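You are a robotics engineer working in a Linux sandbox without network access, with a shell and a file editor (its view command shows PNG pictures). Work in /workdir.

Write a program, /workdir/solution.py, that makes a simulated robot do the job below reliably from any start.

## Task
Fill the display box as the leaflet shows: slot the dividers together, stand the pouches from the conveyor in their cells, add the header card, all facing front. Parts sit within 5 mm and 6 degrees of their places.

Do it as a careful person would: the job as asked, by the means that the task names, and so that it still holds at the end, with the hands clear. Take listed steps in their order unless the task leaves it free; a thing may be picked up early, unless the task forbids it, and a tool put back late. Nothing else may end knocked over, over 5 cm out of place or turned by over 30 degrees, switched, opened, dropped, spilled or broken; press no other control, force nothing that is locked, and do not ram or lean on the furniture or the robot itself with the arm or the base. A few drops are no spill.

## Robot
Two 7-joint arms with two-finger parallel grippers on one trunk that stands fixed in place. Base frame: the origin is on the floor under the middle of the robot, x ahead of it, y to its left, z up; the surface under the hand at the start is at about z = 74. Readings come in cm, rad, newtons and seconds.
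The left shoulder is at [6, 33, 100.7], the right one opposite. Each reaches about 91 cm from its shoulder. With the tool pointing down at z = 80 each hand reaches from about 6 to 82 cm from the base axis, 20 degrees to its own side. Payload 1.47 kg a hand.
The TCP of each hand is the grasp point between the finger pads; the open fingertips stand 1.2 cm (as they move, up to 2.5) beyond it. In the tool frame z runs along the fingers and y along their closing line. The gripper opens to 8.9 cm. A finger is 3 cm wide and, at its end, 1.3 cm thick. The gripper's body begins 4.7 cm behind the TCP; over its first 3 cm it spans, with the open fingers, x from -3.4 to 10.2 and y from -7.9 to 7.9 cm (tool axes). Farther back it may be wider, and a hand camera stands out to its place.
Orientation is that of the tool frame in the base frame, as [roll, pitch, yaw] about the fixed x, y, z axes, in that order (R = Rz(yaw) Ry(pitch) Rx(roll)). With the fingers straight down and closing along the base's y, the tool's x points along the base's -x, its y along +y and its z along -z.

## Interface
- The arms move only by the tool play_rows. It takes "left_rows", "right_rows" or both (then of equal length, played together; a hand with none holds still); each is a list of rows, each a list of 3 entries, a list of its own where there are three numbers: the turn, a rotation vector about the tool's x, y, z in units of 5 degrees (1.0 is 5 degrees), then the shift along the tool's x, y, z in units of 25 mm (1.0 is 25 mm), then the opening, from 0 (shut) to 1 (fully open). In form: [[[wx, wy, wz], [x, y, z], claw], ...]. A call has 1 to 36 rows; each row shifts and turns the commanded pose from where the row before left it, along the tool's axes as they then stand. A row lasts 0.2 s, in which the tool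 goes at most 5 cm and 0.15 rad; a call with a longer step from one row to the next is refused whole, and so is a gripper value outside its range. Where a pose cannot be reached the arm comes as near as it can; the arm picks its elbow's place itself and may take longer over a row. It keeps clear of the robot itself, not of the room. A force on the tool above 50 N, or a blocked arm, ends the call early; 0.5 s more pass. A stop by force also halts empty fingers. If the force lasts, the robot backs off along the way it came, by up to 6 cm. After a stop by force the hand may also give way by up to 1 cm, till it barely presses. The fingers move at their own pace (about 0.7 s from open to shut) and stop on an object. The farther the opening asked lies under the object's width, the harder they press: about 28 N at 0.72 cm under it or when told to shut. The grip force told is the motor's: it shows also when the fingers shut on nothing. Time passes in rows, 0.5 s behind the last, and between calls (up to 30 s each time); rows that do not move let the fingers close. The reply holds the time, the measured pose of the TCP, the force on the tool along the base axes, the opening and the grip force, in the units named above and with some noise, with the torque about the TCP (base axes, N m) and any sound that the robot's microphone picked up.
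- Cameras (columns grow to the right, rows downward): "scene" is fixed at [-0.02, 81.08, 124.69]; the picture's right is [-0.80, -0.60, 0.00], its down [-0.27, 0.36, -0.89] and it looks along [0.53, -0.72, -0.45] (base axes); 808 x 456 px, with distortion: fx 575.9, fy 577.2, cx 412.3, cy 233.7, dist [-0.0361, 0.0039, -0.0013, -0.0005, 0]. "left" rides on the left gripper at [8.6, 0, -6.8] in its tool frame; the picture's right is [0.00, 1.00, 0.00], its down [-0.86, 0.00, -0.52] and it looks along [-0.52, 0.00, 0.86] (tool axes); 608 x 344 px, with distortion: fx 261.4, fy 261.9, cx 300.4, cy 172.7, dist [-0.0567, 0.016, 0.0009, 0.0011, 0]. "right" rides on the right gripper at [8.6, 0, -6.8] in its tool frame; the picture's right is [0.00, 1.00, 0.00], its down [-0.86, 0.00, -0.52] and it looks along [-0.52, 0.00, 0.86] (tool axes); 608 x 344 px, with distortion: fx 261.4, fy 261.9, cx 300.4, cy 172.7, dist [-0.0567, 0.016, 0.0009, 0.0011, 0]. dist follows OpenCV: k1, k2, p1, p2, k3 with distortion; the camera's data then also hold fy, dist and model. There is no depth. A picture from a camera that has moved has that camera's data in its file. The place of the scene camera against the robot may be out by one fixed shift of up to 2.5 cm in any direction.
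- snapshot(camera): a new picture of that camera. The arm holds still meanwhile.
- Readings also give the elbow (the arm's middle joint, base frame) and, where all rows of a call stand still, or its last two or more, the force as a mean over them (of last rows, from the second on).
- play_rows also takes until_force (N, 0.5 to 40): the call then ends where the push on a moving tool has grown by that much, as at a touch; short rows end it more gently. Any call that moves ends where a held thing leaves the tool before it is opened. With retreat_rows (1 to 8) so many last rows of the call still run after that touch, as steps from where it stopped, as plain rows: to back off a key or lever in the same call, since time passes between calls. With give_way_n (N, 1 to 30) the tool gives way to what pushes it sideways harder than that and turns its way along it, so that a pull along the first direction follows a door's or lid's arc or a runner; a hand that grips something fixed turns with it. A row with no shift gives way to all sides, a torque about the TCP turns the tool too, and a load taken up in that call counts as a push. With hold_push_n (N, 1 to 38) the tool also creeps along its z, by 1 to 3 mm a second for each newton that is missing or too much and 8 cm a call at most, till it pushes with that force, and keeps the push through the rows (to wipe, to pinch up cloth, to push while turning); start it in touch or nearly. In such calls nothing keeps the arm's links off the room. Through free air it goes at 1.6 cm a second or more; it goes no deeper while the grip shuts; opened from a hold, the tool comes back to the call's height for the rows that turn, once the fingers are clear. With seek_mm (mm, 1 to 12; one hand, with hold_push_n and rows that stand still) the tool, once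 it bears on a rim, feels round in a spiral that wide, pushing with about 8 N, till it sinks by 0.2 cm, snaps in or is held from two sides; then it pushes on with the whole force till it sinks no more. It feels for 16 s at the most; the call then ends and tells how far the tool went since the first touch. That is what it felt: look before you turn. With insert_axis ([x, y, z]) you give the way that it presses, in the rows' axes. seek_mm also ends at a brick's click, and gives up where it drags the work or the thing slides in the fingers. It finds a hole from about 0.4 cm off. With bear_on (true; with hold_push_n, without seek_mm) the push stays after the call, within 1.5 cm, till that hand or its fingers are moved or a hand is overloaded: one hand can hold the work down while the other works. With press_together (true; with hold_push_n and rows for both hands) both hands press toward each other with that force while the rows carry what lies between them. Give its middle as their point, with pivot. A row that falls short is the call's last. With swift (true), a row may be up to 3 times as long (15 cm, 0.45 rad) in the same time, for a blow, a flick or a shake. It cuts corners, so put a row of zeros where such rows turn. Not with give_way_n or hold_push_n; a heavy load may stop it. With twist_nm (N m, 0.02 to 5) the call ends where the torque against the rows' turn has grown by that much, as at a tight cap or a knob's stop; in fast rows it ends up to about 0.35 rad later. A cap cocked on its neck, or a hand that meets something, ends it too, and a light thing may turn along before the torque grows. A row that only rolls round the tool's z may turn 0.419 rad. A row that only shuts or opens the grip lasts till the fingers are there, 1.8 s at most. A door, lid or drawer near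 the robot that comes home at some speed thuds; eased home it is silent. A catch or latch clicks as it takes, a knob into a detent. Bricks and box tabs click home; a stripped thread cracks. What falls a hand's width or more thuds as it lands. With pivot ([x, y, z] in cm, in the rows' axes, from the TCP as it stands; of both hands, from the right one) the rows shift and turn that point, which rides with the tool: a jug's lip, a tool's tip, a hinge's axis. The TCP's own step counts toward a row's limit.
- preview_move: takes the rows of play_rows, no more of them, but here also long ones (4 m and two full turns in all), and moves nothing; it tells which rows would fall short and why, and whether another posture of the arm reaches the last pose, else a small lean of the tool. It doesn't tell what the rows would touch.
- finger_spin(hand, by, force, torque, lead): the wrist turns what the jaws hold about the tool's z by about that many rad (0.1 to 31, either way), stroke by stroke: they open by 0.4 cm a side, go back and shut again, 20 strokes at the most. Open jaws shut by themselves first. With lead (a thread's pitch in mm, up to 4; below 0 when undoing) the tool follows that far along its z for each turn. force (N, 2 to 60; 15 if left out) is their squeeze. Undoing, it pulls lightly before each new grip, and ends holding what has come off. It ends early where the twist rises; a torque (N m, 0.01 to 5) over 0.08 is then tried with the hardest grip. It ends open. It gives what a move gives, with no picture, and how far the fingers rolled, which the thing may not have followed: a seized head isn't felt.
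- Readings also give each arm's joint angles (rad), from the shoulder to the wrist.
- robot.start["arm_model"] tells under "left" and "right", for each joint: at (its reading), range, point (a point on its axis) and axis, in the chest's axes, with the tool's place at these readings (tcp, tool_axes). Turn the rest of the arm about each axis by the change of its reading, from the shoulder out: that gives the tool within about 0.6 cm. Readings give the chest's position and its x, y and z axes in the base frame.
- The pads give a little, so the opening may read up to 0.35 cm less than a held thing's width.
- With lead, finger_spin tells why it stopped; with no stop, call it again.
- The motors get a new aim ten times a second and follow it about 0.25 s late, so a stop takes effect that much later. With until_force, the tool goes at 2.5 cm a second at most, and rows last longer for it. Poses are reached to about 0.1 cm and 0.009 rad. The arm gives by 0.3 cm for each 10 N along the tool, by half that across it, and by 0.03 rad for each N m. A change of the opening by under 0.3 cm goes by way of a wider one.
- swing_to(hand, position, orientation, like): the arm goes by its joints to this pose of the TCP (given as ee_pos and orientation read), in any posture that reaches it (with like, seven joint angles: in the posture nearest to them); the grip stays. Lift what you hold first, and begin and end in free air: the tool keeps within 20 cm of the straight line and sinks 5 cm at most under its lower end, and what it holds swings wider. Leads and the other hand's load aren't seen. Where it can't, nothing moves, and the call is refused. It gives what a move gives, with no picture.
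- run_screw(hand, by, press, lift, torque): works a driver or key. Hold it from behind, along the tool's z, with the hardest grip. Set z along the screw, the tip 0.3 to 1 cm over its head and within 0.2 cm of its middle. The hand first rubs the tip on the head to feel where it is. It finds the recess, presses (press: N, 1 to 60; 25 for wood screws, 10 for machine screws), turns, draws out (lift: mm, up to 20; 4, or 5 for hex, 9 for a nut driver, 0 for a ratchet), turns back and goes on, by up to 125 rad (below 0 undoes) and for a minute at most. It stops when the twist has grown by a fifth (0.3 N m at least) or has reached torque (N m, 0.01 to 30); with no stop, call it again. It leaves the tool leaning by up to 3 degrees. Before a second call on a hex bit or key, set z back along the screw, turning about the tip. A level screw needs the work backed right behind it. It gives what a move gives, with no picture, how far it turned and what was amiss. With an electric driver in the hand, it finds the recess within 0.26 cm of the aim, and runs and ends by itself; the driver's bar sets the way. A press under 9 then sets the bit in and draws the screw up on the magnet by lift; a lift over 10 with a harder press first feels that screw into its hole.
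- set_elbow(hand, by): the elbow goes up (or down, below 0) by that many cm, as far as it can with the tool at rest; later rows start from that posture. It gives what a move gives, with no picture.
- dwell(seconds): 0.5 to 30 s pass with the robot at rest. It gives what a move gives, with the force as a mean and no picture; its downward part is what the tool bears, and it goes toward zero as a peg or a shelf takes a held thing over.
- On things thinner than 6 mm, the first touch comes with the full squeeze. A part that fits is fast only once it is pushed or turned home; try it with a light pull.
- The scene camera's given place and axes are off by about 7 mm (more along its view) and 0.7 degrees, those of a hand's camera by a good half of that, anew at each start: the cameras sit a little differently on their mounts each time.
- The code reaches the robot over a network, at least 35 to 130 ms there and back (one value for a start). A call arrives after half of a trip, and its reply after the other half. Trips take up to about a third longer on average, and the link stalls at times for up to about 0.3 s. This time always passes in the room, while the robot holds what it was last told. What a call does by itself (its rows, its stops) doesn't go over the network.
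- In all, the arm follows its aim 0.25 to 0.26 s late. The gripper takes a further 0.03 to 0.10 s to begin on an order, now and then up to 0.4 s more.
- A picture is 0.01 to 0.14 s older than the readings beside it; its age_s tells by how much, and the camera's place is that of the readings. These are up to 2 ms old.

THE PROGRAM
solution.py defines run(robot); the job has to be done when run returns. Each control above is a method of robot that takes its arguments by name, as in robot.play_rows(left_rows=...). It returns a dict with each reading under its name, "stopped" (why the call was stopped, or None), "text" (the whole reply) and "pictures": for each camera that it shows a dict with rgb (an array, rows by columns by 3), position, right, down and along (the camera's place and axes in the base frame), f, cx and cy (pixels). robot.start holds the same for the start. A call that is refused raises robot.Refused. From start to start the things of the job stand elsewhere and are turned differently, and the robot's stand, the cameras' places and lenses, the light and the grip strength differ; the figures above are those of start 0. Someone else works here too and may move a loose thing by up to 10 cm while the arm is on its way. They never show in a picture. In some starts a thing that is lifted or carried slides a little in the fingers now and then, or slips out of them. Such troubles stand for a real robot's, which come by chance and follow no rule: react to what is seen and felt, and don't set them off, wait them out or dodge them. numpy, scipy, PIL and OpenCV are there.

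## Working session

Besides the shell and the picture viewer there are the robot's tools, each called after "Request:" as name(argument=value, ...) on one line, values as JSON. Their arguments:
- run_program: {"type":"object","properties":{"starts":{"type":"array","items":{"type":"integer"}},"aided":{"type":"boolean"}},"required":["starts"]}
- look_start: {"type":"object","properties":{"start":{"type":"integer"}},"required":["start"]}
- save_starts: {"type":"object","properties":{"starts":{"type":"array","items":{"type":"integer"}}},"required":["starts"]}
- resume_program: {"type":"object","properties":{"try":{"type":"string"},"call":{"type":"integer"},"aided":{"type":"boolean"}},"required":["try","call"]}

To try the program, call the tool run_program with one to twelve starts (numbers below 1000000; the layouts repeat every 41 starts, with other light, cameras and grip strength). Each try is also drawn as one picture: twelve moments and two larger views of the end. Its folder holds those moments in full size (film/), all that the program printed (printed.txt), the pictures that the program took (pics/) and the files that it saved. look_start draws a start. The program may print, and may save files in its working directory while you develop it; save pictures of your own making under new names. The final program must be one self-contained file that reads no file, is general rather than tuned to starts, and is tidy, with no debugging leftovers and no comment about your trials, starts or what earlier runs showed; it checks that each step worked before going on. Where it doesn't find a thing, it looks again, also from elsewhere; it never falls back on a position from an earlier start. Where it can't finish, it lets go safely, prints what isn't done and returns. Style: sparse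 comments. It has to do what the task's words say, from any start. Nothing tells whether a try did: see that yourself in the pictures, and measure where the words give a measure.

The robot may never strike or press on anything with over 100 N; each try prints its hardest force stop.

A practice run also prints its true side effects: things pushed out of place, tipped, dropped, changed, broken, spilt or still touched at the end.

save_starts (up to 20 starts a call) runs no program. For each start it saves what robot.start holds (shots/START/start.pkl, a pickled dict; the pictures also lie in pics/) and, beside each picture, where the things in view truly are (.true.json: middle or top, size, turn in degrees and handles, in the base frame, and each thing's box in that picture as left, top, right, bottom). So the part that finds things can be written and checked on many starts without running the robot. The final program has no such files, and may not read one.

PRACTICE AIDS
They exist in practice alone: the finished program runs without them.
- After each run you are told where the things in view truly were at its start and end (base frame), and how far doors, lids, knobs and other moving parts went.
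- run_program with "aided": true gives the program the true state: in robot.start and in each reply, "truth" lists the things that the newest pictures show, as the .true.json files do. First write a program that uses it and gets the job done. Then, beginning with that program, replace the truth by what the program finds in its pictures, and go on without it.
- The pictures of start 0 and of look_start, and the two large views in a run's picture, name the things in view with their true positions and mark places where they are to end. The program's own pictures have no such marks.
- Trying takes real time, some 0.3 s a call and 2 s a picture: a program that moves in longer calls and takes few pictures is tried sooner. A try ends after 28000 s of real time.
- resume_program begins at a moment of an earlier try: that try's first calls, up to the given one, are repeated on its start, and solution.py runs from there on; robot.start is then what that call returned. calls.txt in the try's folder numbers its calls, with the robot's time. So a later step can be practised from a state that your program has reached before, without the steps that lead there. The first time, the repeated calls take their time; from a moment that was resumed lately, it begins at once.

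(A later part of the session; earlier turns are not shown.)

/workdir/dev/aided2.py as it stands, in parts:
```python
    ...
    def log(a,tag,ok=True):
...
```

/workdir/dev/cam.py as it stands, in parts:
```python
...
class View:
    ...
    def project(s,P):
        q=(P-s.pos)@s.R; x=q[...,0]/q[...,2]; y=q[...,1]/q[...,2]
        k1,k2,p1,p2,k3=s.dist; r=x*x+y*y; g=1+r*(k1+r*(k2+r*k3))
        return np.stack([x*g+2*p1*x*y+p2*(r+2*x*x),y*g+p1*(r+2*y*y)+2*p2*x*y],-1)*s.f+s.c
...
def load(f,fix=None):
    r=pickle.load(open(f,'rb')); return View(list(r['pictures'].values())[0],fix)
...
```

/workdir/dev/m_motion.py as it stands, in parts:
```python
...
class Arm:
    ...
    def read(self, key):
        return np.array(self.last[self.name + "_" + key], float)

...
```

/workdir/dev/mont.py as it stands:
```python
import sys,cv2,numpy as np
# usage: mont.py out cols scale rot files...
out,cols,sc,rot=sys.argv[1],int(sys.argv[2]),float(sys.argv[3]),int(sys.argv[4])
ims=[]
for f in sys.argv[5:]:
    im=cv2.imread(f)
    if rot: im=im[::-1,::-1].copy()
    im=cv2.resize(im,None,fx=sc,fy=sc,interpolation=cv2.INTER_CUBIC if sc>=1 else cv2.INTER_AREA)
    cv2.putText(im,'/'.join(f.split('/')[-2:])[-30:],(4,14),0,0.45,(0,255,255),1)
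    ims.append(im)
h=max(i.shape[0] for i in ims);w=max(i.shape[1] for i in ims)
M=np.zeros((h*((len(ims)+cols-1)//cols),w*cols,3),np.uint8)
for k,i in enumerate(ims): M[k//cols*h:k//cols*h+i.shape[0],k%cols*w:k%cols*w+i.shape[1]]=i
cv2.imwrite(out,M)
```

```bash
cd /workdir && cat dev/ba0.py; cat dev/o1.py | head -40; ls runs/005_start0 runs/007_start0 runs/006_start0 pics| head -150
```

```text
from cam import *
import glob
from scipy.optimize import least_squares
V=[load(f) for f in sorted(glob.glob('../runs/005_start0/v??.pkl'))]
sift=cv2.SIFT_create(contrastThreshold=0.02,enable_precise_upscale=True)
F=[sift.detectAndCompute(cv2.cvtColor(v.rgb,cv2.COLOR_RGB2GRAY),None) for v in V]
M=[]
def res(a,b,ua,ub):
    da=a.rays(ua);db=b.rays(ub);t=b.pos-a.pos
    n1=np.cross(t,da);n2=np.cross(t,db)
    e=(n1*db).sum(1)/np.sqrt((n1**2).sum(1)+(n2**2).sum(1))
    return e*261
for i in range(len(V)):
    for j in range(i):
        if np.linalg.norm(V[i].pos-V[j].pos)<4: continue
        m=[a for a,b in cv2.BFMatcher().knnMatch(F[i][1],F[j][1],k=2) if a.distance<0.65*b.distance]
        ua=np.array([F[i][0][k.queryIdx].pt for k in m]);ub=np.array([F[j][0][k.trainIdx].pt for k in m])
        if len(m)<5: continue
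        ok=(abs(res(V[i],V[j],ua,ub))<8)&(np.linalg.norm(ua-ub,axis=1)>3)
        if ok.sum()>4: M.append((i,j,ua[ok],ub[ok]))
def f(x):
    for v in V: v.set(x)
    return np.concatenate([res(V[i],V[j],a+x[6:8],b+x[6:8]) for i,j,a,b in M]+[x[6:8]*w])
for w in (100,0.01):
    r=least_squares(f,np.zeros(8),loss='cauchy',f_scale=0.5,x_scale=[1,1,1,.01,.01,.01,1,1])
    print(r.x.round(4),len(r.fun),np.median(abs(r.fun)),np.median(abs(f(np.zeros(8)))))
f(r.x)
print([(i,j,len(a),round(float(np.median(res(V[i],V[j],a,b))),2)) for i,j,a,b in M if len(a)>25])
from cam import *
fix=np.array([-2.126e-01,3.631e-01,1.325e-01,-4.000e-03,1.800e-03,1.070e-02])
V=lambda i:load(f'../runs/005_start0/v{i:02d}.pkl',fix)
o=[37.4,5,74]
a=ortho(V(9),[37.4,5-11.7,74],[1,0,0],[0,0,-1],(-9,9),(-8,1),45)
b=ortho(V(2),[37.4,5+11.7,74],[1,0,0],[0,0,-1],(-9,9),(-8,1),45)
c=ortho(V(5),[37.4,5,79.0],[1,0,0],[0,1,0],(-9,9),(-14,-5),45)
d=ortho(V(15),[37.4,5,79.0],[1,0,0],[0,1,0],(-9,9),(-14,-5),45)
cv2.imwrite('../pics/m.png',np.vstack([np.hstack([a,b]),np.hstack([c,d])]))
pics:
m.png
m2.png
m3.png

runs/005_start0:
calls.txt
film
film.png
pics
printed.txt
solution.py
v00.pkl
v00.png
v00_r.pkl
v01.pkl
v01.png
v01_r.pkl
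v02.pkl
v02.png
v02_r.pkl
v03.pkl
v03.png
v03_r.pkl
v04.pkl
v04.png
v04_r.pkl
v05.pkl
v05.png
v05_r.pkl
v06.pkl
v06.png
v06_r.pkl
v07.pkl
v07.png
v07_r.pkl
v08.pkl
v08.png
v08_r.pkl
v09.pkl
v09.png
v09_r.pkl
v10.pkl
v10.png
v10_r.pkl
v11.pkl
v11.png
v11_r.pkl
v12.pkl
v12.png
v12_r.pkl
v13.pkl
v13.png
v13_r.pkl
v14.pkl
v14.png
v14_r.pkl
v15.pkl
v15.png
v15_r.pkl
v16.pkl
v16.png
v16_r.pkl
v17.pkl
v17.png
v17_r.pkl

runs/006_start0:
calls.txt
film
film.png
got0.pkl
got0.png
got1.pkl
got1.png
grip0.pkl
grip0.png
grip0s.pkl
grip0s.png
grip2.pkl
grip2.png
hov0.pkl
hov0.png
hov1.pkl
hov1.png
hovr0.pkl
hovr0.png
hovr1.pkl
hovr1.png
in0.pkl
in0.png
in1.pkl
in1.png
obs0.pkl
obs0.png
out0.pkl
out0.png
out1.pkl
out1.png
pics
pre0.pkl
pre0.png
pre1.pkl
pre1.png
printed.txt
solution.py

runs/007_start0:
calls.txt
film
film.png
hov0.pkl
hov0.png
hov1.pkl
hov1.png
hovr0.pkl
hovr0.png
hovr1.pkl
hovr1.png
in0.pkl
in0.png
in1.pkl
in1.png
out0.pkl
out0.png
out1.pkl
out1.png
pgot0.pkl
pgot0.png
pgot1.pkl
pgot1.png
pgot2.pkl
pgot2.png
phov0.pkl
phov0.png
phov1.pkl
phov1.png
phov2.pkl
phov2.png
phovr0.pkl
phovr0.png
phovr1.pkl
phovr1.png
phovr2.pkl
phovr2.png
pics
pin0.pkl
pin0.png
pin1.pkl
pin1.png
```

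View /workdir/start0/pics/000_scene.png

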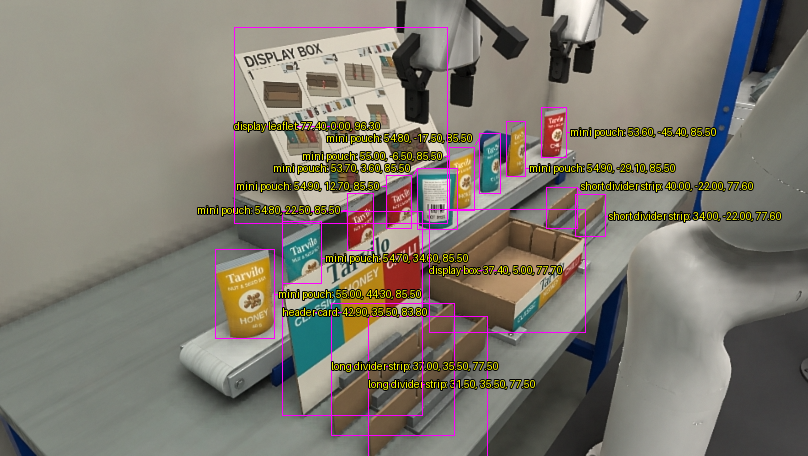

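```bash
cd /workdir && python3 dev/mont.py /tmp/m.png 3 1 0 runs/005_start0/v0[0-8].png
```

```text
(no output)
```

View /tmp/m.png

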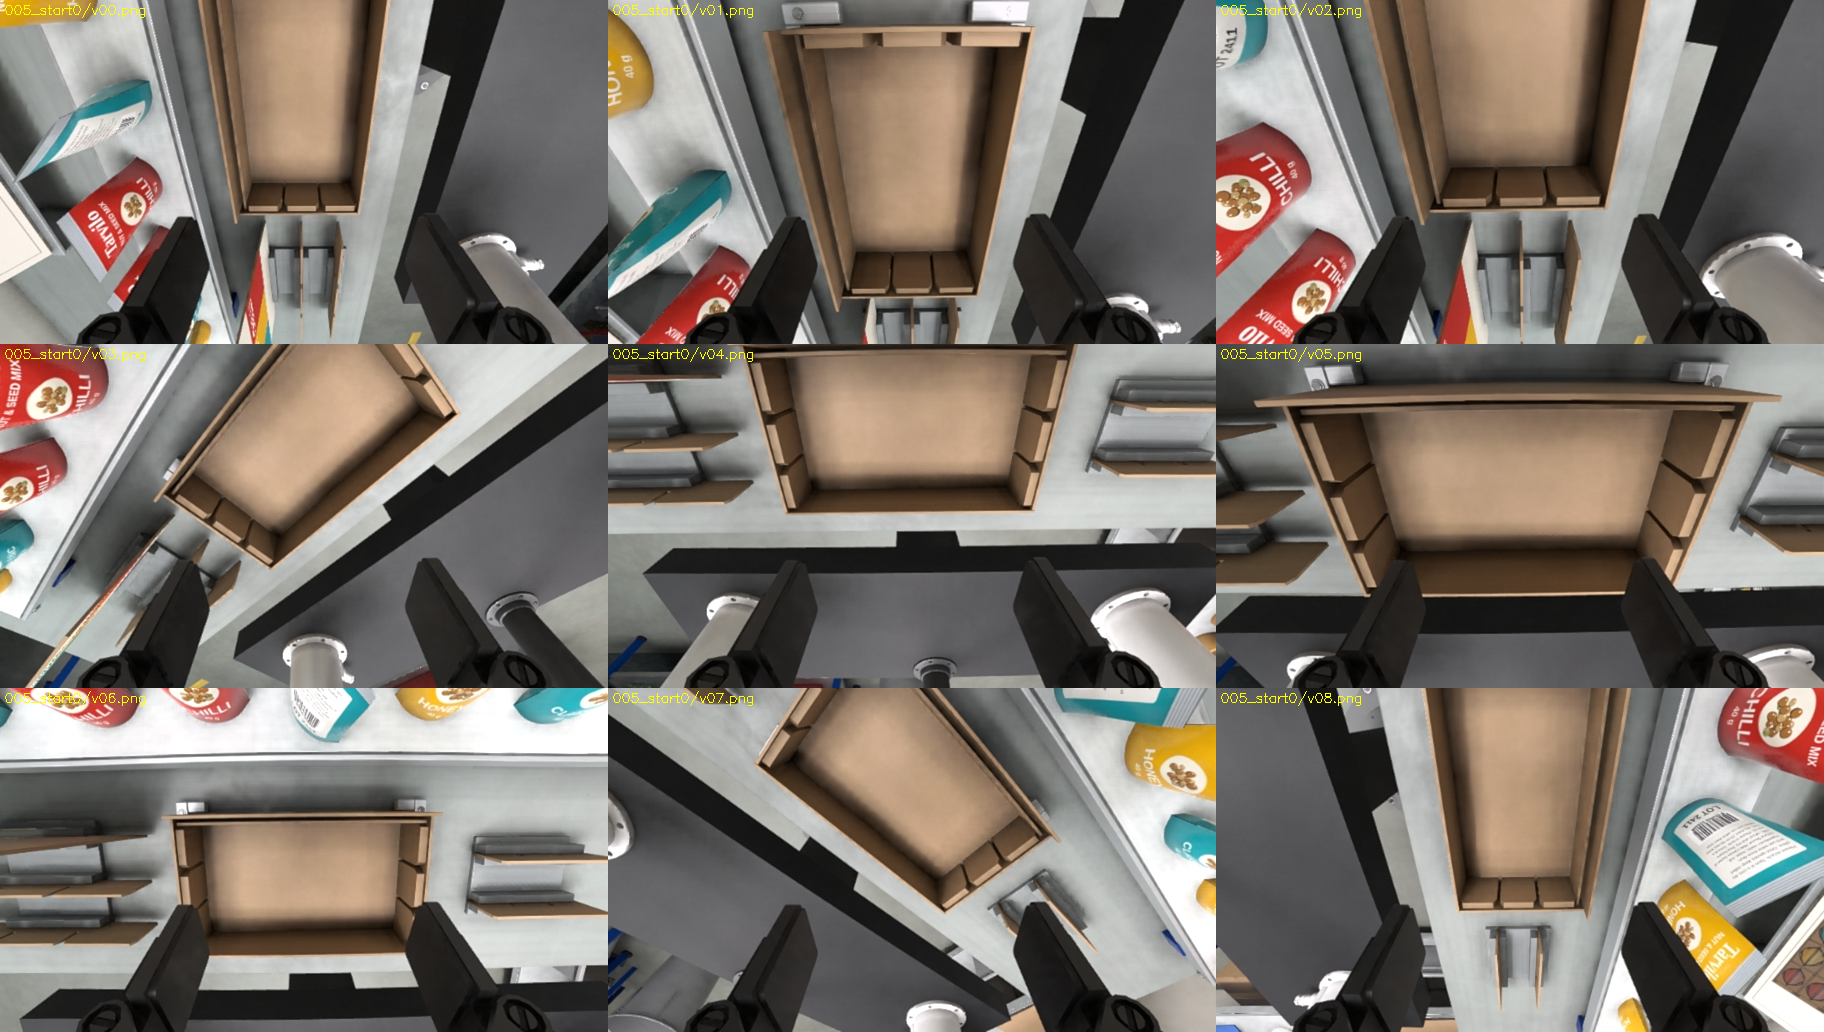

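```bash
cd /workdir && python3 dev/mont.py /tmp/m.png 3 1 0 runs/007_start0/{pover0,ppre0,pgot0,phov0,phovr0,pin0,pout0,pout2,phovr2}.png; python3 dev/mont.py /tmp/m2.png 4 0.75 0 shots/{1,2,3,4,5,6,7,8}/pics/000_{left,right}.png
```

```text
(no output)
```

View /tmp/m.png

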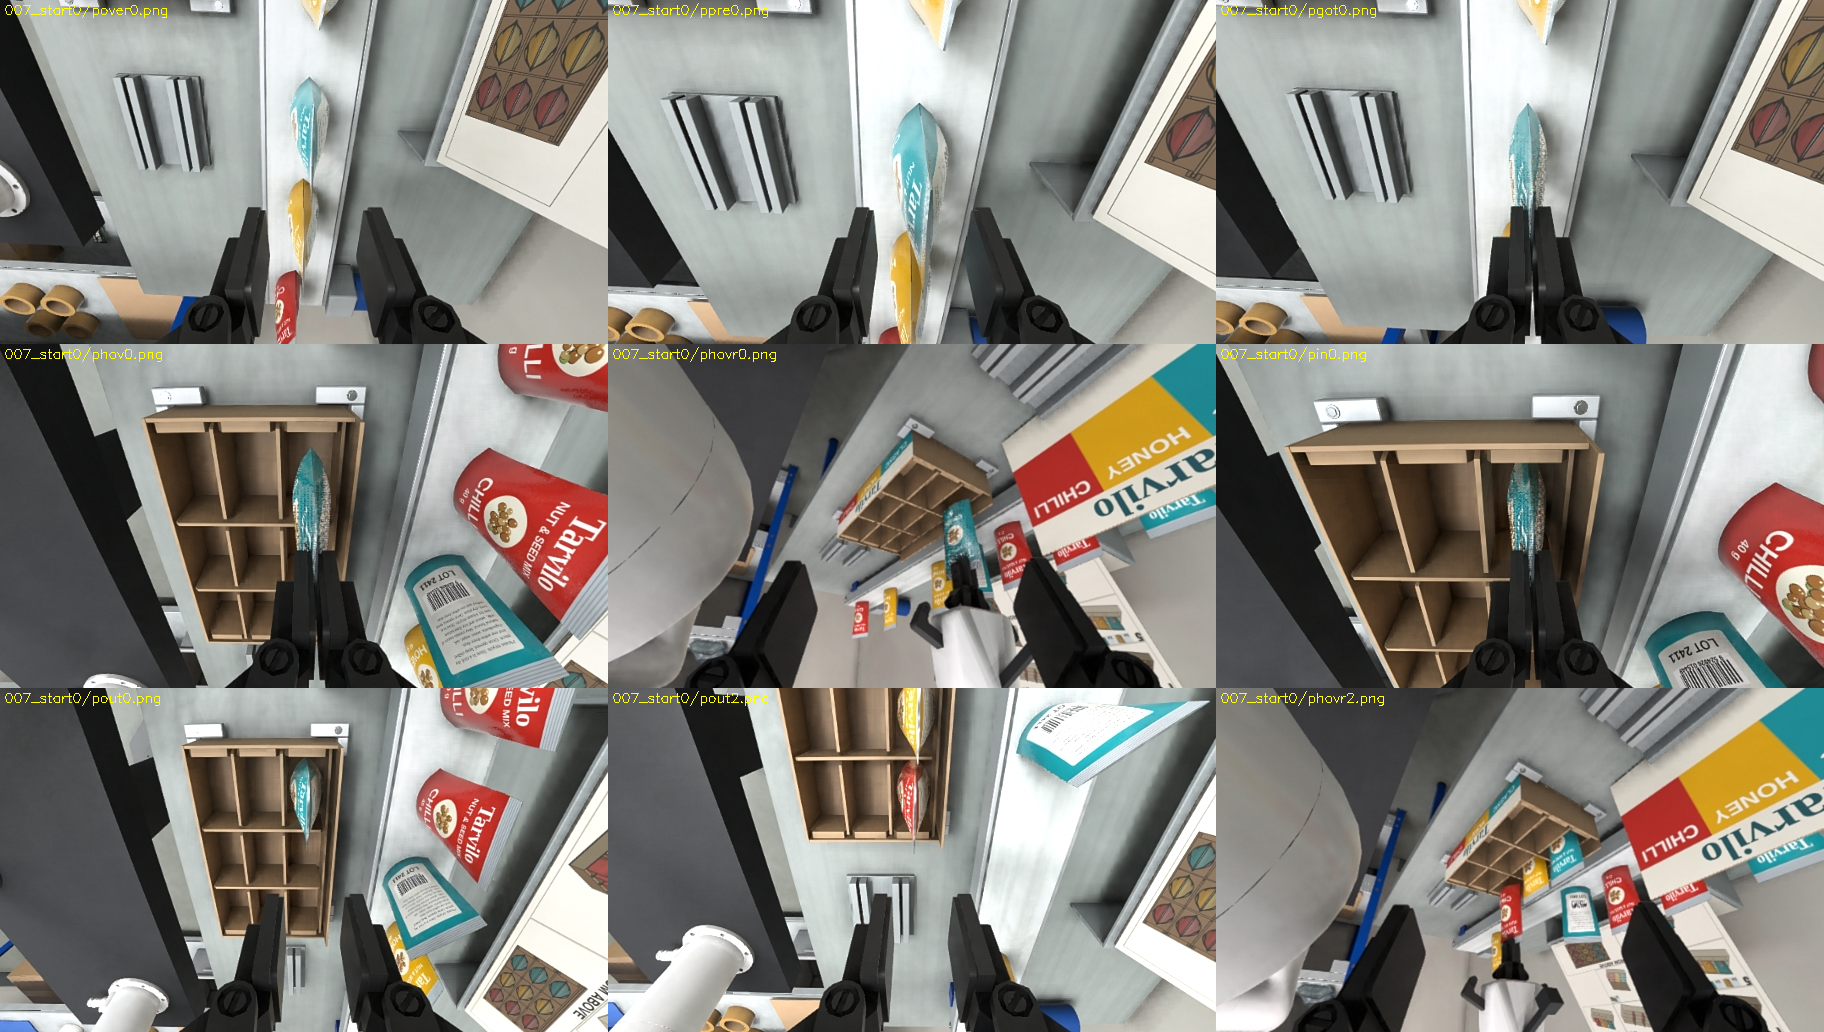

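View /tmp/m2.png

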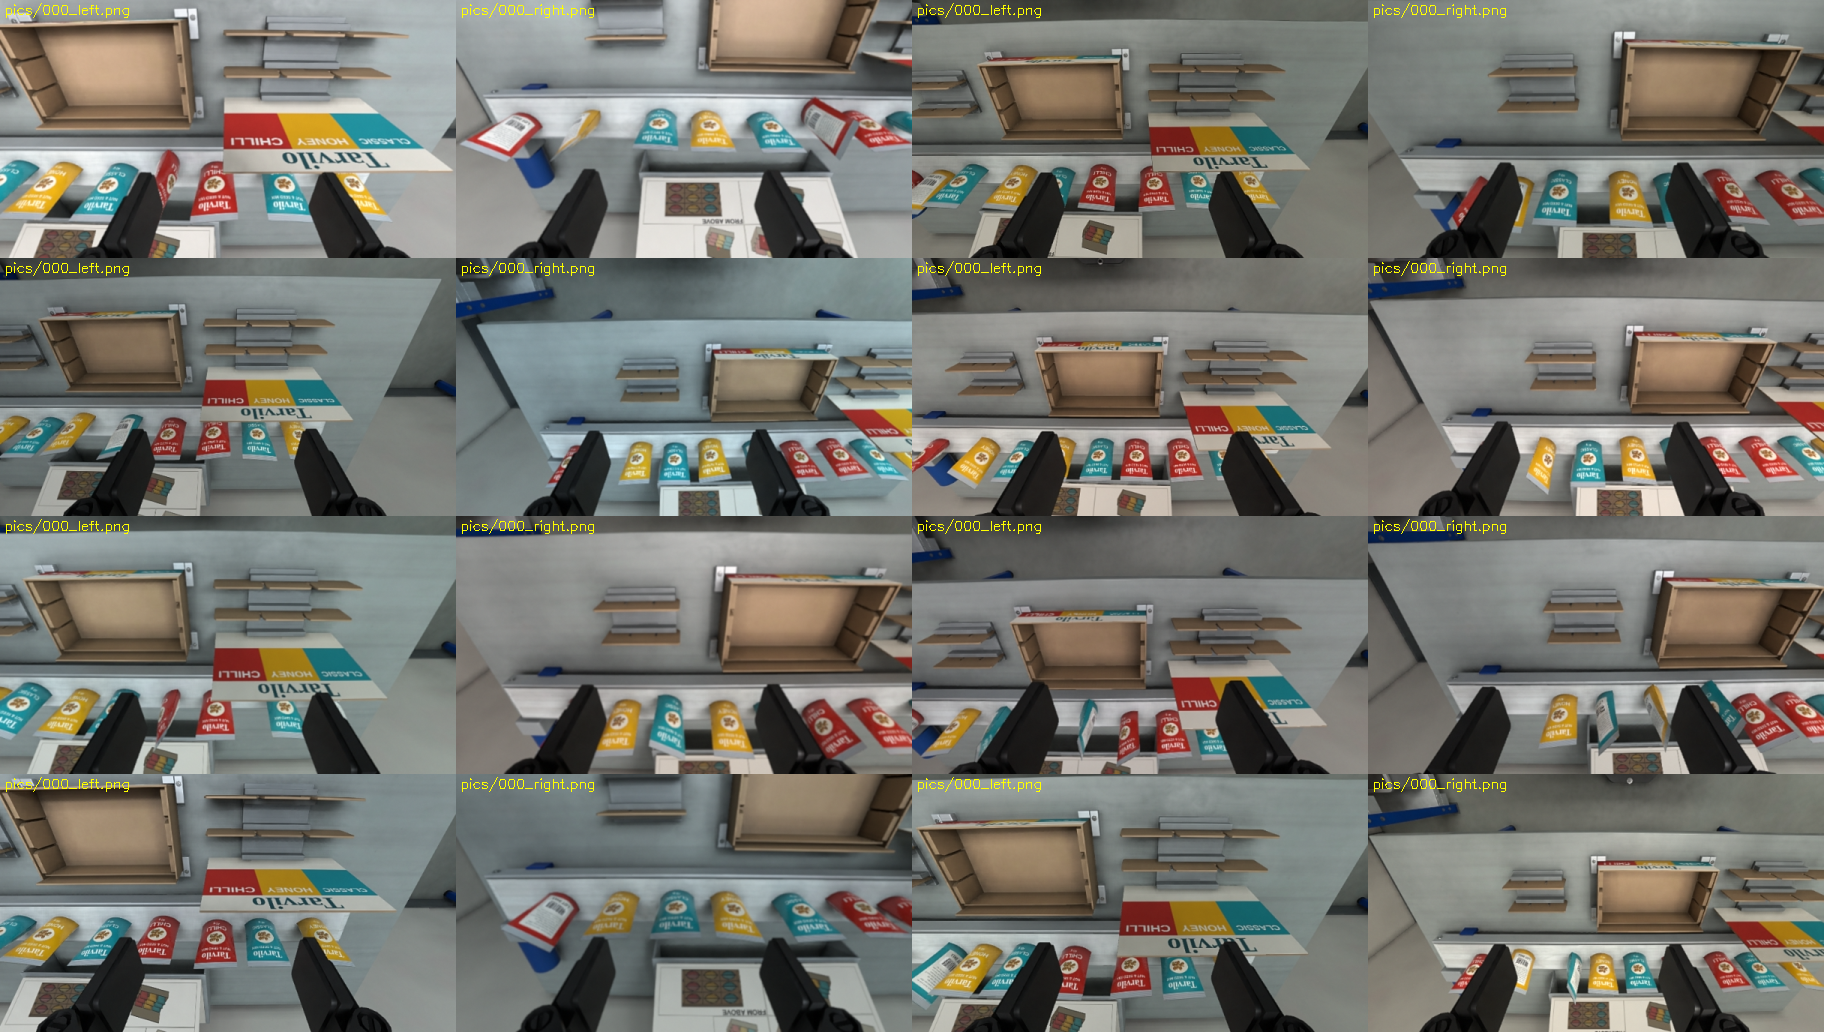

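```bash
cd /workdir && grep -H SLIP runs/00[89]*/printed.txt | cut -c1-260; python3 - <<'E'
import glob,re,ast,numpy as np
for f in sorted(glob.glob('runs/00[89]*/printed.txt')):
    t=open(f).read()
    m=re.search(r'pouches (\[.*\])',t)
    if not m: continue
    P=np.array([c for c,y in ast.literal_eval(m.group(1))])
    out=[]
    for l in t.split('\n'):
        g=re.search(r'grip .* at (\[[^\]]*\])',l)
        if g:
            c=np.array(ast.literal_eval(g.group(1)))
            if abs(c[2]-85.5)<0.6: out.append(round(float(np.linalg.norm(P-c,axis=1).min()),1))
    print(f,out,'MOVED' in t)
E
sed -n 1,40p runs/009_start5/printed.txt | cut -c1-200
```

```text
runs/009_start10/printed.txt:SLIP pouch up after 1.0 s [71.5, 31.8, 93.8, 177.1, 0.0, -0.1] [([71.5, 31.6, 85.5], -3.0, 0)]
runs/009_start4/printed.txt:SLIP pouch up after 1.0 s [65.1, 38.4, 93.7, 88.9, 0.2, -0.3] [([65.1, 38.5, 85.5], -91.0, 0)]
runs/009_start4/printed.txt:SLIP pouch up after 1.0 s [65.5, 47.2, 93.7, 79.8, 0.3, -0.1] [([65.5, 47.1, 85.5], -100.0, 0)]
runs/009_start4/printed.txt:SLIP pouch carry after 5.2 s [50.9, -15.6, 98.2, 101.6, 0.1, -0.2] [([55.0, -23.9, 79.5], -72.0, 0)]
runs/009_start6/printed.txt:SLIP pouch out after 2.2 s [63.9, -7.5, 98.2, 150.5, 15.1, 0.1] [([55.5, -2.4, 75.2], 85.0, 99)]
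runs/009_start7/printed.txt:SLIP short up after 2.1 s [40.1, -17.1, 88.4, 270.1, 0.1, 0.2] [([39.9, -16.9, 77.6], -90.0, 4)]
runs/008_start0/printed.txt [0.1, 0.0, 0.0, 0.0, 0.0, 0.1, 0.1, 0.0, 0.1] False
runs/008_start1/printed.txt [0.0, 0.1, 0.0, 0.1, 0.0, 0.1, 0.1, 0.1, 0.0] False
runs/008_start2/printed.txt [0.1, 0.0, 0.0, 0.0, 0.1, 0.0, 0.0, 0.0, 0.1] False
runs/008_start3/printed.txt [0.1, 0.0, 0.0, 0.4, 0.1, 0.0, 0.0, 0.0, 0.0] False
runs/009_start10/printed.txt [0.0, 0.0, 0.0, 0.2, 0.0, 0.0, 0.1, 0.0, 0.0] False
runs/009_start11/printed.txt [0.0, 0.0, 0.0, 0.3, 0.1, 0.1, 0.1, 0.0, 0.1] False
runs/009_start4/printed.txt [0.0, 0.0, 0.0, 0.0, 0.0, 0.1, 0.1, 0.0, 0.0] False
runs/009_start5/printed.txt [0.0, 0.1, 0.0, 0.2, 0.0, 0.0, 0.0, 0.0, 0.1] False
runs/009_start6/printed.txt [0.1, 0.0, 0.1, 0.8, 0.0, 0.0, 0.0, 0.0, 0.0] False
runs/009_start7/printed.txt [0.1, 0.0, 0.1, 4.6, 0.0, 0.0, 0.0, 0.1, 0.0] False
runs/009_start8/printed.txt [0.0, 0.1, 0.0, 0.1, 0.0, 0.1, 0.0, 0.0, 0.0] False
runs/009_start9/printed.txt [0.0, 0.0, 0.0, 0.4, 0.1, 0.0, 0.1, 0.0, 0.0] False
  10.7 l over   [41.6, 30.5, 82.9, 90.1, -0.2, -0.1] w 1.95 0.1 J7 -83/-86 m 36.1   
  12.1 l down   [41.4, 30.5, 80.7, 90.0, -0.1, 0.0] w 1.95 0.0 J7 -84/-86 m 36.5   
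  13.1 l grip   [41.4, 30.5, 80.7, 90.0, -0.1, 0.0] w 0.25 24.3 J7 -84/-86 m 36.5 rel [-0.0, 0.0, 3.1] at [41.4, 30.5, 77.6] yaw -90.0 tilt 0  
  14.9 l up     [41.4, 30.5, 88.6, 90.0, -0.1, 0.0] w 0.25 25.1 J7 -82/-86 m 34.3 rel [-0.0, 0.0, 3.2] at [41.4, 30.5, 85.4] yaw -90.0 tilt 0  
  18.9 l carry  [49.4, -0.1, 87.1, 90.0, 0.2, 0.3] w 0.25 25.1 J7 -51/-53 m 16.7 rel [0.0, -0.0, 3.2] at [49.4, -0.1, 83.9] yaw -90.0 tilt 0  
  25.1 l sunk   [49.4, -0.2, 80.3, 90.0, 0.2, 0.2] w 0.25 24.7 J7 -51/-53 m 17.8 rel [-0.1, 0.0, 3.2] at [49.4, -0.1, 77.1] yaw -90.0 tilt 0  
        sunk by 6.89 of 7.3
  26.5 l grip   [49.4, -0.2, 80.3, 90.0, 0.1, 0.1] w 2.0 0.0 J7 -51/-53 m 17.8   
  28.2 l up     [49.2, -0.1, 100.0, 90.0, 0.0, -0.3] w 2.0 0.0 J7 -52/-53 m 12.2   
  31.6 l over   [46.7, 30.4, 82.9, 89.9, -0.1, -0.2] w 2.0 0.1 J7 -87/-87 m 30.7   
  33.0 l down   [46.8, 30.4, 80.8, 89.9, -0.1, -0.1] w 2.0 0.0 J7 -88/-87 m 31.1   
  35.1 l grip   [47.0, 30.6, 80.8, 89.9, -0.1, -0.1] w 0.26 24.8 J7 -88/-87 m 31.0 rel [0.1, 0.0, 3.2] at [47.0, 30.5, 77.6] yaw -90.0 tilt 0  
  36.8 l up     [46.9, 30.5, 88.5, 89.9, -0.1, -0.1] w 0.26 25.0 J7 -86/-87 m 29.2 rel [0.0, -0.0, 3.2] at [46.9, 30.5, 85.3] yaw -90.0 tilt 0  
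  40.4 l carry  [44.5, -0.0, 87.2, 89.9, -0.1, -0.1] w 0.26 25.3 J7 -49/-50 m 20.3 rel [0.1, 0.0, 3.2] at [44.5, -0.1, 84.0] yaw -90.0 tilt 0  
  46.6 l sunk   [44.6, 0.0, 80.4, 90.0, -0.1, -0.0] w 0.26 24.9 J7 -48/-49 m 21.6 rel [0.0, 0.0, 3.3] at [44.6, 0.0, 77.1] yaw -90.0 tilt 0  
        sunk by 6.83 of 7.3
  48.2 l grip   [44.6, 0.0, 80.4, 90.0, -0.1, -0.1] w 2.0 0.1 J7 -48/-49 m 21.6   
  50.0 l up     [44.5, 0.2, 100.0, 90.0, 0.1, 0.1] w 2.0 0.0 J7 -49/-49 m 15.6   
  59.5 r over   [44.0, -26.9, 82.9, 270.1, -0.1, 0.1] w 1.94 0.0 J7 -78/81 m 33.3   
  61.0 r down   [44.0, -26.9, 80.7, 270.1, -0.1, 0.0] w 1.94 0.0 J7 -82/81 m 33.7   
  63.7 r grip   [44.0, -27.0, 80.9, 270.1, 0.3, 0.2] w 0.29 24.9 J7 -83/81 m 33.7 rel [-0.0, 0.1, 3.3] at [44.0, -27.0, 77.6] yaw -90.0 tilt 0  
  65.4 r up     [44.0, -27.1, 88.4, 270.0, -0.1, -0.2] w 0.29 25.2 J7 -71/81 m 31.6 rel [-0.0, -0.0, 3.3] at [44.0, -27.1, 85.1] yaw -90.0 tilt 0  
  70.2 r carry  [47.0, 3.9, 87.2, 360.0, -0.0, -0.0] w 0.29 25.0 J7 -150/138 m 16.0 rel [0.0, 0.0, 3.3] at [47.0, 3.9, 83.9] yaw 0.0 tilt 0  
  76.4 r sunk   [47.1, 4.0, 80.4, 360.0, 0.1, -0.1] w 0.29 25.9 J7 -153/138 m 17.0 rel [0.0, -0.0, 3.3] at [47.1, 4.0, 77.1] yaw 0.0 tilt 0  
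        sunk by 6.77 of 7.3
  77.8 r grip   [47.1, 4.0, 80.4, 360.0, 0.1, -0.0] w 2.02 0.1 J7 -153/138 m 17.0   
  79.6 r up     [47.0, 3.7, 99.9, 360.0, -0.0, -0.0] w 2.02 0.1 J7 -145/138 m 11.5   
  83.7 r over   [50.0, -27.1, 82.9, 270.0, -0.1, -0.1] w 2.02 0.0 J7 -94/82 m 27.4   
  85.1 r down   [50.0, -27.1, 80.8, 270.1, -0.1, -0.1] w 2.02 0.1 J7 -97/82 m 27.8   
  86.9 r grip   [49.9, -27.0, 80.8, 270.1, 0.3, 0.2] w 0.3 25.2 J7 -97/82 m 27.8 rel [0.1, -0.0, 3.2] at [49.9, -26.9, 77.6] yaw -90.0 tilt 0  
  88.7 r up     [50.2, -27.1, 88.7, 270.0, 0.0, -0.2] w 0.3 24.6 J7 -84/82 m 26.0 rel [0.0, 0.0, 3.3] at [50.2, -27.1, 85.4] yaw -90.0 tilt 0  
  92.9 r carry  [47.1, -4.1, 87.2, 360.1, -0.1, -0.1] w 0.3 24.8 J7 -155/145 m 20.8 rel [0.0, -0.0, 3.2] at [47.1, -4.1, 84.0] yaw 0.0 tilt 0  
  99.2 r sunk   [47.1, -3.8, 80.4, 360.1, 0.2, -0.1] w 0.3 25.0 J7 -160/144 m 22.1 rel [0.1, 0.0, 3.3] at [47.0, -3.8, 77.1] yaw 0.0 tilt 0  
        sunk by 6.85 of 7.3
 100.8 r grip   [47.1, -3.8, 80.4, 360.2, 0.2, -0.1] w 2.0 0.0 J7 -160/144 m 22.1   
 102.6 r up     [46.8, -3.9, 100.0, 359.7, -0.1, 0.3] w 2.0 0.0 J7 -147/144 m 16.0   
pouches [([64.1, 41.7, 85.5], 57.0), ([64.7, 31.9, 85.5], -96.0), ([65.2, 18.4, 85.5], -88.0), ([66.2, 8.3, 85.5], -30.0), ([65.3, -1.9, 85.5], -90.0), ([65.3, -11.3, 85.5], -99.0), ([64.0, -22.3, 85.
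plan 2 left 0.0 90 0 [[9.2, 8.6, 10.4, 6.6], [-74.2, -74.2, -73.2, -48.2]]
 114.3 l over   [65.1, 18.5, 95.5, 92.0, 0.0, 0.1] w 3.49 0.0 J7 -76/-74 m 8.1   
 116.3 l down   [65.1, 18.4, 92.0, 92.0, 0.0, 0.0] w 3.49 0.2 J7 -76/-74 m 9.2   
```

```bash
cd /workdir && cat > dev/colstat.py <<'E'
import sys; sys.path.insert(0,'dev')
from cam import *
import json
def wb(rgb):
    im=rgb.astype(np.float32); s=im[::3,::3].reshape(-1,3); s=s[(s.min(1)>50)&(s.max(1)<245)]
    c=np.log(s[:,[0,2]]/s[:,1:2]); m=np.zeros(2)
    for r in (.3,.15,.08): m=np.median(c[np.linalg.norm(c-m,axis=1)<r],axis=0)
    return im/np.exp([m[0],0,m[1]]).astype(np.float32),m
H={k:[] for k in ['floor','wall','div','teal','yellow','red']}; W=[]
col=['yellow','teal','red','red','teal','yellow','teal','yellow','red']
plot=np.full((500,1440,3),255,np.uint8)
for s in range(41):
    d=pickle.load(open(f'shots/{s}/start.pkl','rb'))
    th={}
    for c in ['scene','left','right']:
        for t in json.load(open(f'shots/{s}/pics/000_{c}.true.json'))['things']: th[(t['name'],tuple(t['centre']))]=t
    th=list(th.values()); b=[t for t in th if t['name']=='display box'][0]['centre']
    P=sorted([t for t in th if t['name']=='mini pouch'],key=lambda t:-t['centre'][1])
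    if s<8: print([ (t['name'][:8],np.round(np.array(t['centre'])-[b[0]-.4,b[1],0],1).tolist(),t['size']) for t in th if 'leaf' in t['name']])
    for c in ['left','right']:
        v=View(d['pictures'][c]); im,m=wb(v.rgb); W.append(m); hsv=cv2.cvtColor(cv2.GaussianBlur(im,(0,0),1)/255,cv2.COLOR_RGB2HSV)
        def at(k,p):
            u=v.project(np.array(p,float)).round().astype(int)
            if 5<u[0]<600 and 5<u[1]<195: H[k].append(hsv[u[1],u[0]])
        for dy in(-6,0,6):
            at('floor',[b[0]+2,b[1]+dy,74.3]); at('wall',[b[0]+6.4,b[1]+dy,76.5])
        if len(P)==9:
            for t,k in zip(P,col):
                if abs(t['yaw']+90)<15:
                    for dy in(-2.2,2.2): at(k,np.array(t['centre'])+[-1,dy,-4])
print(np.round(np.percentile(W,[0,50,100],axis=0),2))
for k,a in H.items():
    if not a: continue
    a=np.array(a); a[:,0]=(a[:,0]+60)%360-60
    print(k,len(a),np.percentile(a,[3,15,50,85,97],axis=0).round(2).T.tolist())
E
python3 dev/colstat.py | sed 's/0000[0-9]*//g;s/9999[0-9]*//g'
```

```text
[('display ', [40.4, -5.0, 96.3], [42.0, 19.3, 26.5])]
[('display ', [40.4, -5.0, 96.3], [42.0, 19.3, 26.5])]
[('display ', [39.8, -4.3, 96.3], [42.0, 19.3, 26.5])]
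[]
[]
[]
[]
[('display ', [40.4, -5.0, 96.3], [42.0, 19.3, 26.5])]
[[-0.14 -0.08]
 [-0.04 -0.02]
 [ 0.07  0.08]]
floor 235 [[24.52, 25.29, 26.11, 26.9, 27.63], [0.32, 0.34, 0.35, 0.36, 0.37], [0.55, 0.59, 0.65, 0.75, 0.89]]
wall 186 [[25.74, 26.18, 26.71, 27.37, 27.9], [0.4, 0.41, 0.42, 0.43, 0.44], [0.33, 0.35, 0.41, 0.48, 0.6]]
teal 19 [[183.61, 186.3, 187.27, 188.1, 189.58], [0.18, 0.22, 0.43, 0.54, 0.57], [0.33, 0.37, 0.48, 0.64, 0.79]]
yellow 18 [[3.01, 29.83, 36.5, 38.7, 39.85], [0.01, 0.2, 0.51, 0.72, 0.79], [0.41, 0.54, 0.69, 0.74, 0.82]]
red 16 [[-9.25, -0.33, 1.06, 2.5, 2.65], [0.12, 0.31, 0.49, 0.6, 0.68], [0.34, 0.39, 0.51, 0.62, 0.73]]
```

```bash
cd /workdir && cat > dev/colhist.py <<'E'
import sys; sys.path.insert(0,'dev')
from cam import *
import glob
def wb(rgb):
    im=rgb.astype(np.float32); s=im[::3,::3].reshape(-1,3); s=s[(s.min(1)>50)&(s.max(1)<245)]
    c=np.log(s[:,[0,2]]/s[:,1:2]); m=np.zeros(2)
    for r in (.3,.15,.08): m=np.median(c[np.linalg.norm(c-m,axis=1)<r],axis=0)
    return im/np.exp([m[0],0,m[1]]).astype(np.float32),m
out=[]
for files in (glob.glob('shots/*/pics/000_left.png')+glob.glob('shots/*/pics/000_right.png'), glob.glob('runs/00[57]*/*.png')):
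    Hh=np.zeros((100,300))
    for f in files:
        if 'film' in f: continue
        im,m=wb(cv2.imread(f)[:,:,::-1]); hsv=cv2.cvtColor(im/255,cv2.COLOR_RGB2HSV).reshape(-1,3); hsv=hsv[hsv[:,2]>.15]
        Hh+=np.histogram2d(hsv[:,1],(hsv[:,0]+40)%360-40,bins=(100,300),range=((0,1),(-40,260)))[0]
    g=np.clip(np.log1p(Hh)/np.log(3e4),0,1); g=cv2.resize(cv2.applyColorMap((g*255).astype(np.uint8),cv2.COLORMAP_TURBO),None,fx=4,fy=3,interpolation=0)
    for h in range(-40,260,10): cv2.putText(g,str(h),((h+40)*4,296),0,.35,(255,255,255)); g[::5,(h+40)*4]=255
    for s in range(0,100,10): g[s*3,::8]=255; cv2.putText(g,str(s/100),(2,s*3+10),0,.35,(255,255,255))
    out.append(g)
cv2.imwrite('/tmp/m.png',np.vstack(out))
E
python3 dev/colhist.py
```

```text
(no output)
```

View /tmp/m.png

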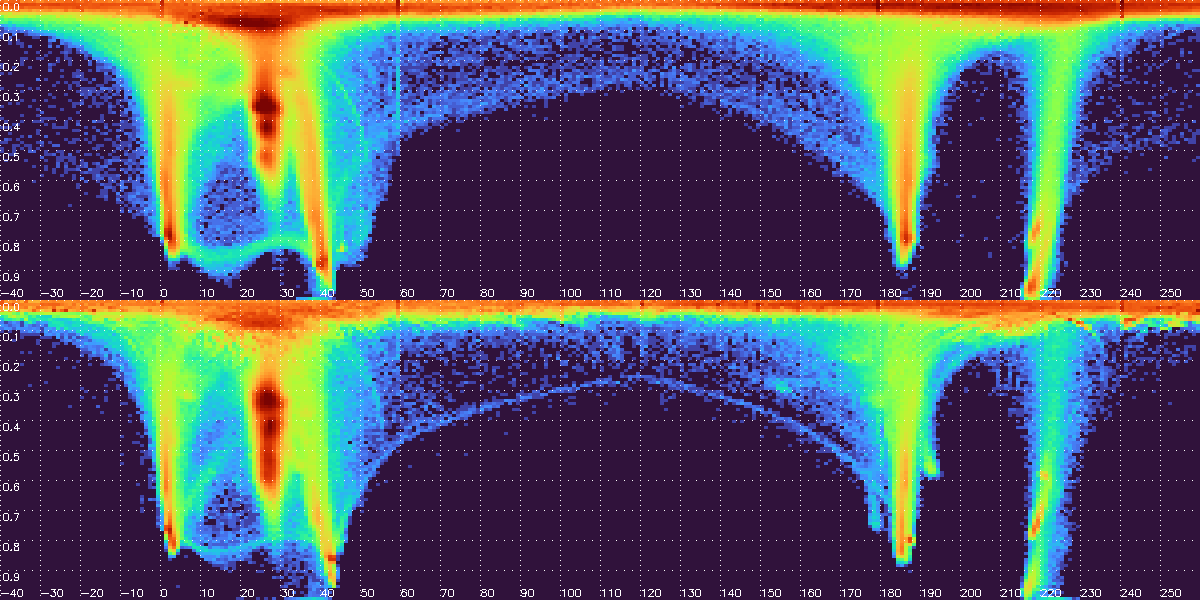

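```bash
cd /workdir && python3 - <<'E'
import pickle,json,numpy as np
d=pickle.load(open('shots/0/start.pkl','rb'))
print(d.keys())
for h in('left','right'):
    m=d['arm_model'][h]
    for k,v in m.items(): print(h,k,v)
print(d['pictures']['left'].keys())
import glob
print(sorted({tuple(np.round(pickle.load(open(f,'rb'))['chest position'],0)) for f in glob.glob('shots/*/start.pkl')}))
A=np.array([pickle.load(open(f,'rb'))['chest axes'][0] for f in glob.glob('shots/*/start.pkl')]); print(A.min(0),A.max(0))
A=np.array([pickle.load(open(f,'rb'))['left_ee_pos']+pickle.load(open(f,'rb'))['right_ee_pos'] for f in glob.glob('shots/*/start.pkl')]); print(A.min(0),A.max(0))
E
python3 -c "
import json;print(json.load(open('/workdir/shots/0/pics/000_scene.true.json')))" | cut -c1-1800
```

```text
dict_keys(['stopped', 'text', 'time', 'left_ee_pos', 'left_orientation', 'left_wrist_force', 'left_torque', 'left_width', 'left_gripper_force', 'left_joint angles', 'left_elbow', 'right_ee_pos', 'right_orientation', 'right_wrist_force', 'right_torque', 'right_width', 'right_gripper_force', 'right_joint angles', 'right_elbow', 'chest position', 'chest axes', 'pictures', 'arm_model'])
left at [0.63408, -0.42412, -0.26948, 2.10871, -0.11065, 1.44409, -2.73982]
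left range [[-3.05433, 3.05433], [-2.02458, 2.05949], [-3.05433, 3.05433], [-0.05236, 3.15905], [-3.05433, 3.05433], [-1.65806, 3.10669], [-3.05433, 3.05433]]
left point [[6.0, 33.0, 0.0], [6.0, 33.0, 0.0], [-3.71, 40.14, 26.7], [0.83, 38.54, 28.79], [33.33, 25.67, 32.1], [33.33, 25.67, 32.1], [40.33, 22.7, 22.4]]
left axis [[0.0, 0.0, -1.0], [0.5924, 0.8057, 0.0], [0.3315, -0.2438, -0.9114], [0.3755, 0.9203, -0.1096], [-0.9131, 0.3876, 0.1263], [0.3907, 0.9205, -0.0001], [-0.0001, 0.0001, 1.0]]
left slides [False, False, False, False, False, False, False]
left tcp [40.33, 22.7, 7.42]
left tool_axes [[-1.0, -0.0004, -0.0001], [-0.0004, 1.0, -0.0001], [0.0001, -0.0001, -1.0]]
right at [0.83322, -0.3358, -0.19216, 2.06612, -0.06388, 1.40586, -2.47994]
right range [[-3.05433, 3.05433], [-2.02458, 2.05949], [-3.05433, 3.05433], [-0.05236, 3.15905], [-3.05433, 3.05433], [-1.65806, 3.10669], [-3.05433, 3.05433]]
right point [[6.0, -33.0, 0.0], [6.0, -33.0, 0.0], [-0.49, -40.15, 27.66], [3.52, -37.22, 29.36], [31.47, -16.06, 31.37], [31.47, -16.06, 31.37], [37.47, -11.39, 21.67]]
right axis [[0.0, 0.0, 1.0], [-0.7401, 0.6725, 0.0], [-0.2217, -0.2439, 0.9441], [-0.6051, 0.7936, 0.063], [0.7781, 0.6063, -0.1642], [-0.6147, 0.7888, 0.0], [0.0, 0.0, -1.0]]
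right slides [False, False, False, False, False, False, False]
right tcp [37.47, -11.39, 6.69]
right tool_axes [[-1.0, -0.0004, 0.0], [-0.0004, 1.0, 0.0], [0.0, 0.0, -1.0]]
dict_keys(['position', 'right', 'down', 'along', 'f', 'cx', 'cy', 'fy', 'dist', 'model', 'age_s', 'rgb'])
[(np.float64(-0.0), np.float64(-0.0), np.float64(101.0))]
[1. 0. 0.] [1.e+00 4.e-04 0.e+00]
[ 34.77   8.76 100.18  32.91 -62.67 100.61] [ 46.81  64.82 111.62  50.08  -2.62 111.32]
{'time_s': 0.0, 'things': [{'name': 'long divider strip', 'centre': [31.5, 35.5, 77.5], 'size': [24.7, 0.3, 5.5], 'yaw': -90.0, 'tilt': 0, 'foot_top_z': [74.8, 80.3], 'box': [368, 316, 487, 457]}, {'name': 'short divider strip', 'centre': [34.0, -22.0, 77.6], 'size': [13.5, 0.3, 5.5], 'yaw': -90.0, 'tilt': 0, 'foot_top_z': [74.8, 80.3], 'box': [575, 194, 605, 236]}, {'name': 'long divider strip', 'centre': [37.0, 35.5, 77.5], 'size': [24.7, 0.3, 5.5], 'yaw': -90.0, 'tilt': 0, 'foot_top_z': [74.8, 80.3], 'box': [331, 303, 454, 435]}, {'name': 'short divider strip', 'centre': [40.0, -22.0, 77.6], 'size': [13.5, 0.3, 5.5], 'yaw': -90.0, 'tilt': 0, 'foot_top_z': [74.8, 80.3], 'box': [546, 187, 577, 228]}, {'name': 'header card', 'centre': [42.9, 35.5, 83.8], 'size': [24.6, 0.3, 18.0], 'yaw': -90.0, 'tilt': 3, 'foot_top_z': [74.8, 92.8], 'box': [282, 211, 422, 415]}, {'name': 'mini pouch', 'centre': [55.0, 44.3, 85.5], 'size': [7.0, 3.4, 11.0], 'yaw': -106.0, 'tilt': 0, 'foot_top_z': [80.0, 91.0], 'box': [215, 249, 274, 338]}, {'name': 'mini pouch', 'centre': [54.7, 34.6, 85.5], 'size': [7.0, 3.4, 11.0], 'yaw': -90.0, 'tilt': 0, 'foot_top_z': [80.0, 91.0], 'box': [282, 221, 321, 283]}, {'name': 'mini pouch', 'centre': [54.8, 22.5, 85.5], 'size': [7.0, 3.4, 11.0], 'yaw': -82.0, 'tilt': 0, 'foot_top_z': [80.0, 91.0], 'box': [347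, 193, 373, 250]}, {'name': 'mini pouch', 'centre': [54.9, 12.7, 85.5], 'size': [7.0, 3.4, 11.0], 'yaw': -87.0, 'tilt': 0, 'foot_top_z': [80.0, 91.0], 'box': [386, 175, 411, 228]}, {'name': 'mini pouch', 'centre': [53.7, 3.6, 85.5], 'size': [7.0, 3.4, 11.0], 'yaw': 39.0, 'tilt': 0, 'foot_top_z': [80.0, 91.0], 'box': [417, 168, 457, 229]}, {'name': 'mini pouch', 'centre': [55.0, -6.5, 85.5], 'size': [7.0, 3.4, 11.0], 'yaw': -97.0, 'tilt': 0, 'foot_top_z'
```

```bash
mkdir -p /workdir/src && cd /workdir && cat > dev/fitdims.py <<'E'
import sys; sys.path.insert(0,'dev')
from cam import *
import glob
from scipy.optimize import least_squares
fix=np.array([-2.126e-01,3.631e-01,1.325e-01,-4.000e-03,1.800e-03,1.070e-02])
V=[load(f,fix) for f in sorted(glob.glob('runs/005_start0/v??.pkl'))]
for i,v in enumerate(V): print(i,v.pos.round(1),v.R[:,2].round(2))
# cross sections: brightness profile along x at rim height, for views
def prof(v,z,y0,y1,xs):
    P=np.stack(np.broadcast_arrays(xs[None,:],np.linspace(y0,y1,30)[:,None],z),-1)
    uv=v.project(P).astype(np.float32)
    return cv2.remap(v.rgb,uv[...,0],uv[...,1],cv2.INTER_CUBIC)
rows=[]
xs=np.arange(42,47,0.005)
for i in (0,1,2,3,4,5,6,7,8,15,16,17):
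    im=prof(V[i],79.3,3,7,xs)[:,:,::-1].copy(); im=cv2.resize(im,(1000,60))
    cv2.putText(im,f"{i} {V[i].pos[0]-37:.1f} {V[i].pos[2]:.1f}",(2,20),0,.5,(0,255,255)); rows.append(im)
M=np.vstack(rows)
for k in range(0,1000,100): M[::6,k]=(0,255,0); cv2.putText(M,str(5+k/200),(k+2,M.shape[0]-4),0,.45,(0,255,255))
cv2.imwrite('/tmp/m.png',M)
E
python3 dev/fitdims.py
```

```text
0 [ 37.1  -3.3 104.8] [-0.    0.52 -0.86]
1 [37.2 -8.2 96.8] [-0.    0.52 -0.85]
2 [37.2  3.8 96.7] [ 0.    0.52 -0.85]
3 [ 42.8  -0.7 103.7] [-0.37  0.37 -0.85]
4 [ 43.3   5.2 102.8] [-0.52 -0.   -0.86]
5 [46.3  5.2 94.6] [-0.52 -0.   -0.85]
6 [ 45.5   5.3 105.1] [-0.2  -0.   -0.98]
7 [ 42.6  11.  103.8] [-0.37 -0.36 -0.86]
8 [ 36.7  13.1 102.8] [ 0.   -0.52 -0.86]
9 [36.7  8.3 94.6] [ 0.   -0.52 -0.85]
10 [36.9 18.2 94.8] [-0.   -0.52 -0.85]
11 [ 45.1   5.4 103.7] [-0.52  0.   -0.85]
12 [ 37.2  -3.3 103.8] [-0.    0.53 -0.85]
13 [ 31.2  -1.  103.7] [ 0.37  0.37 -0.85]
14 [ 31.7   4.8 102.7] [ 0.52 -0.   -0.86]
15 [31.6  4.6 94.9] [ 0.52  0.   -0.85]
16 [ 37.3   5.  105.4] [ 0.12 -0.   -0.99]
17 [26.3  5.  94.4] [ 0.72  0.   -0.69]
```

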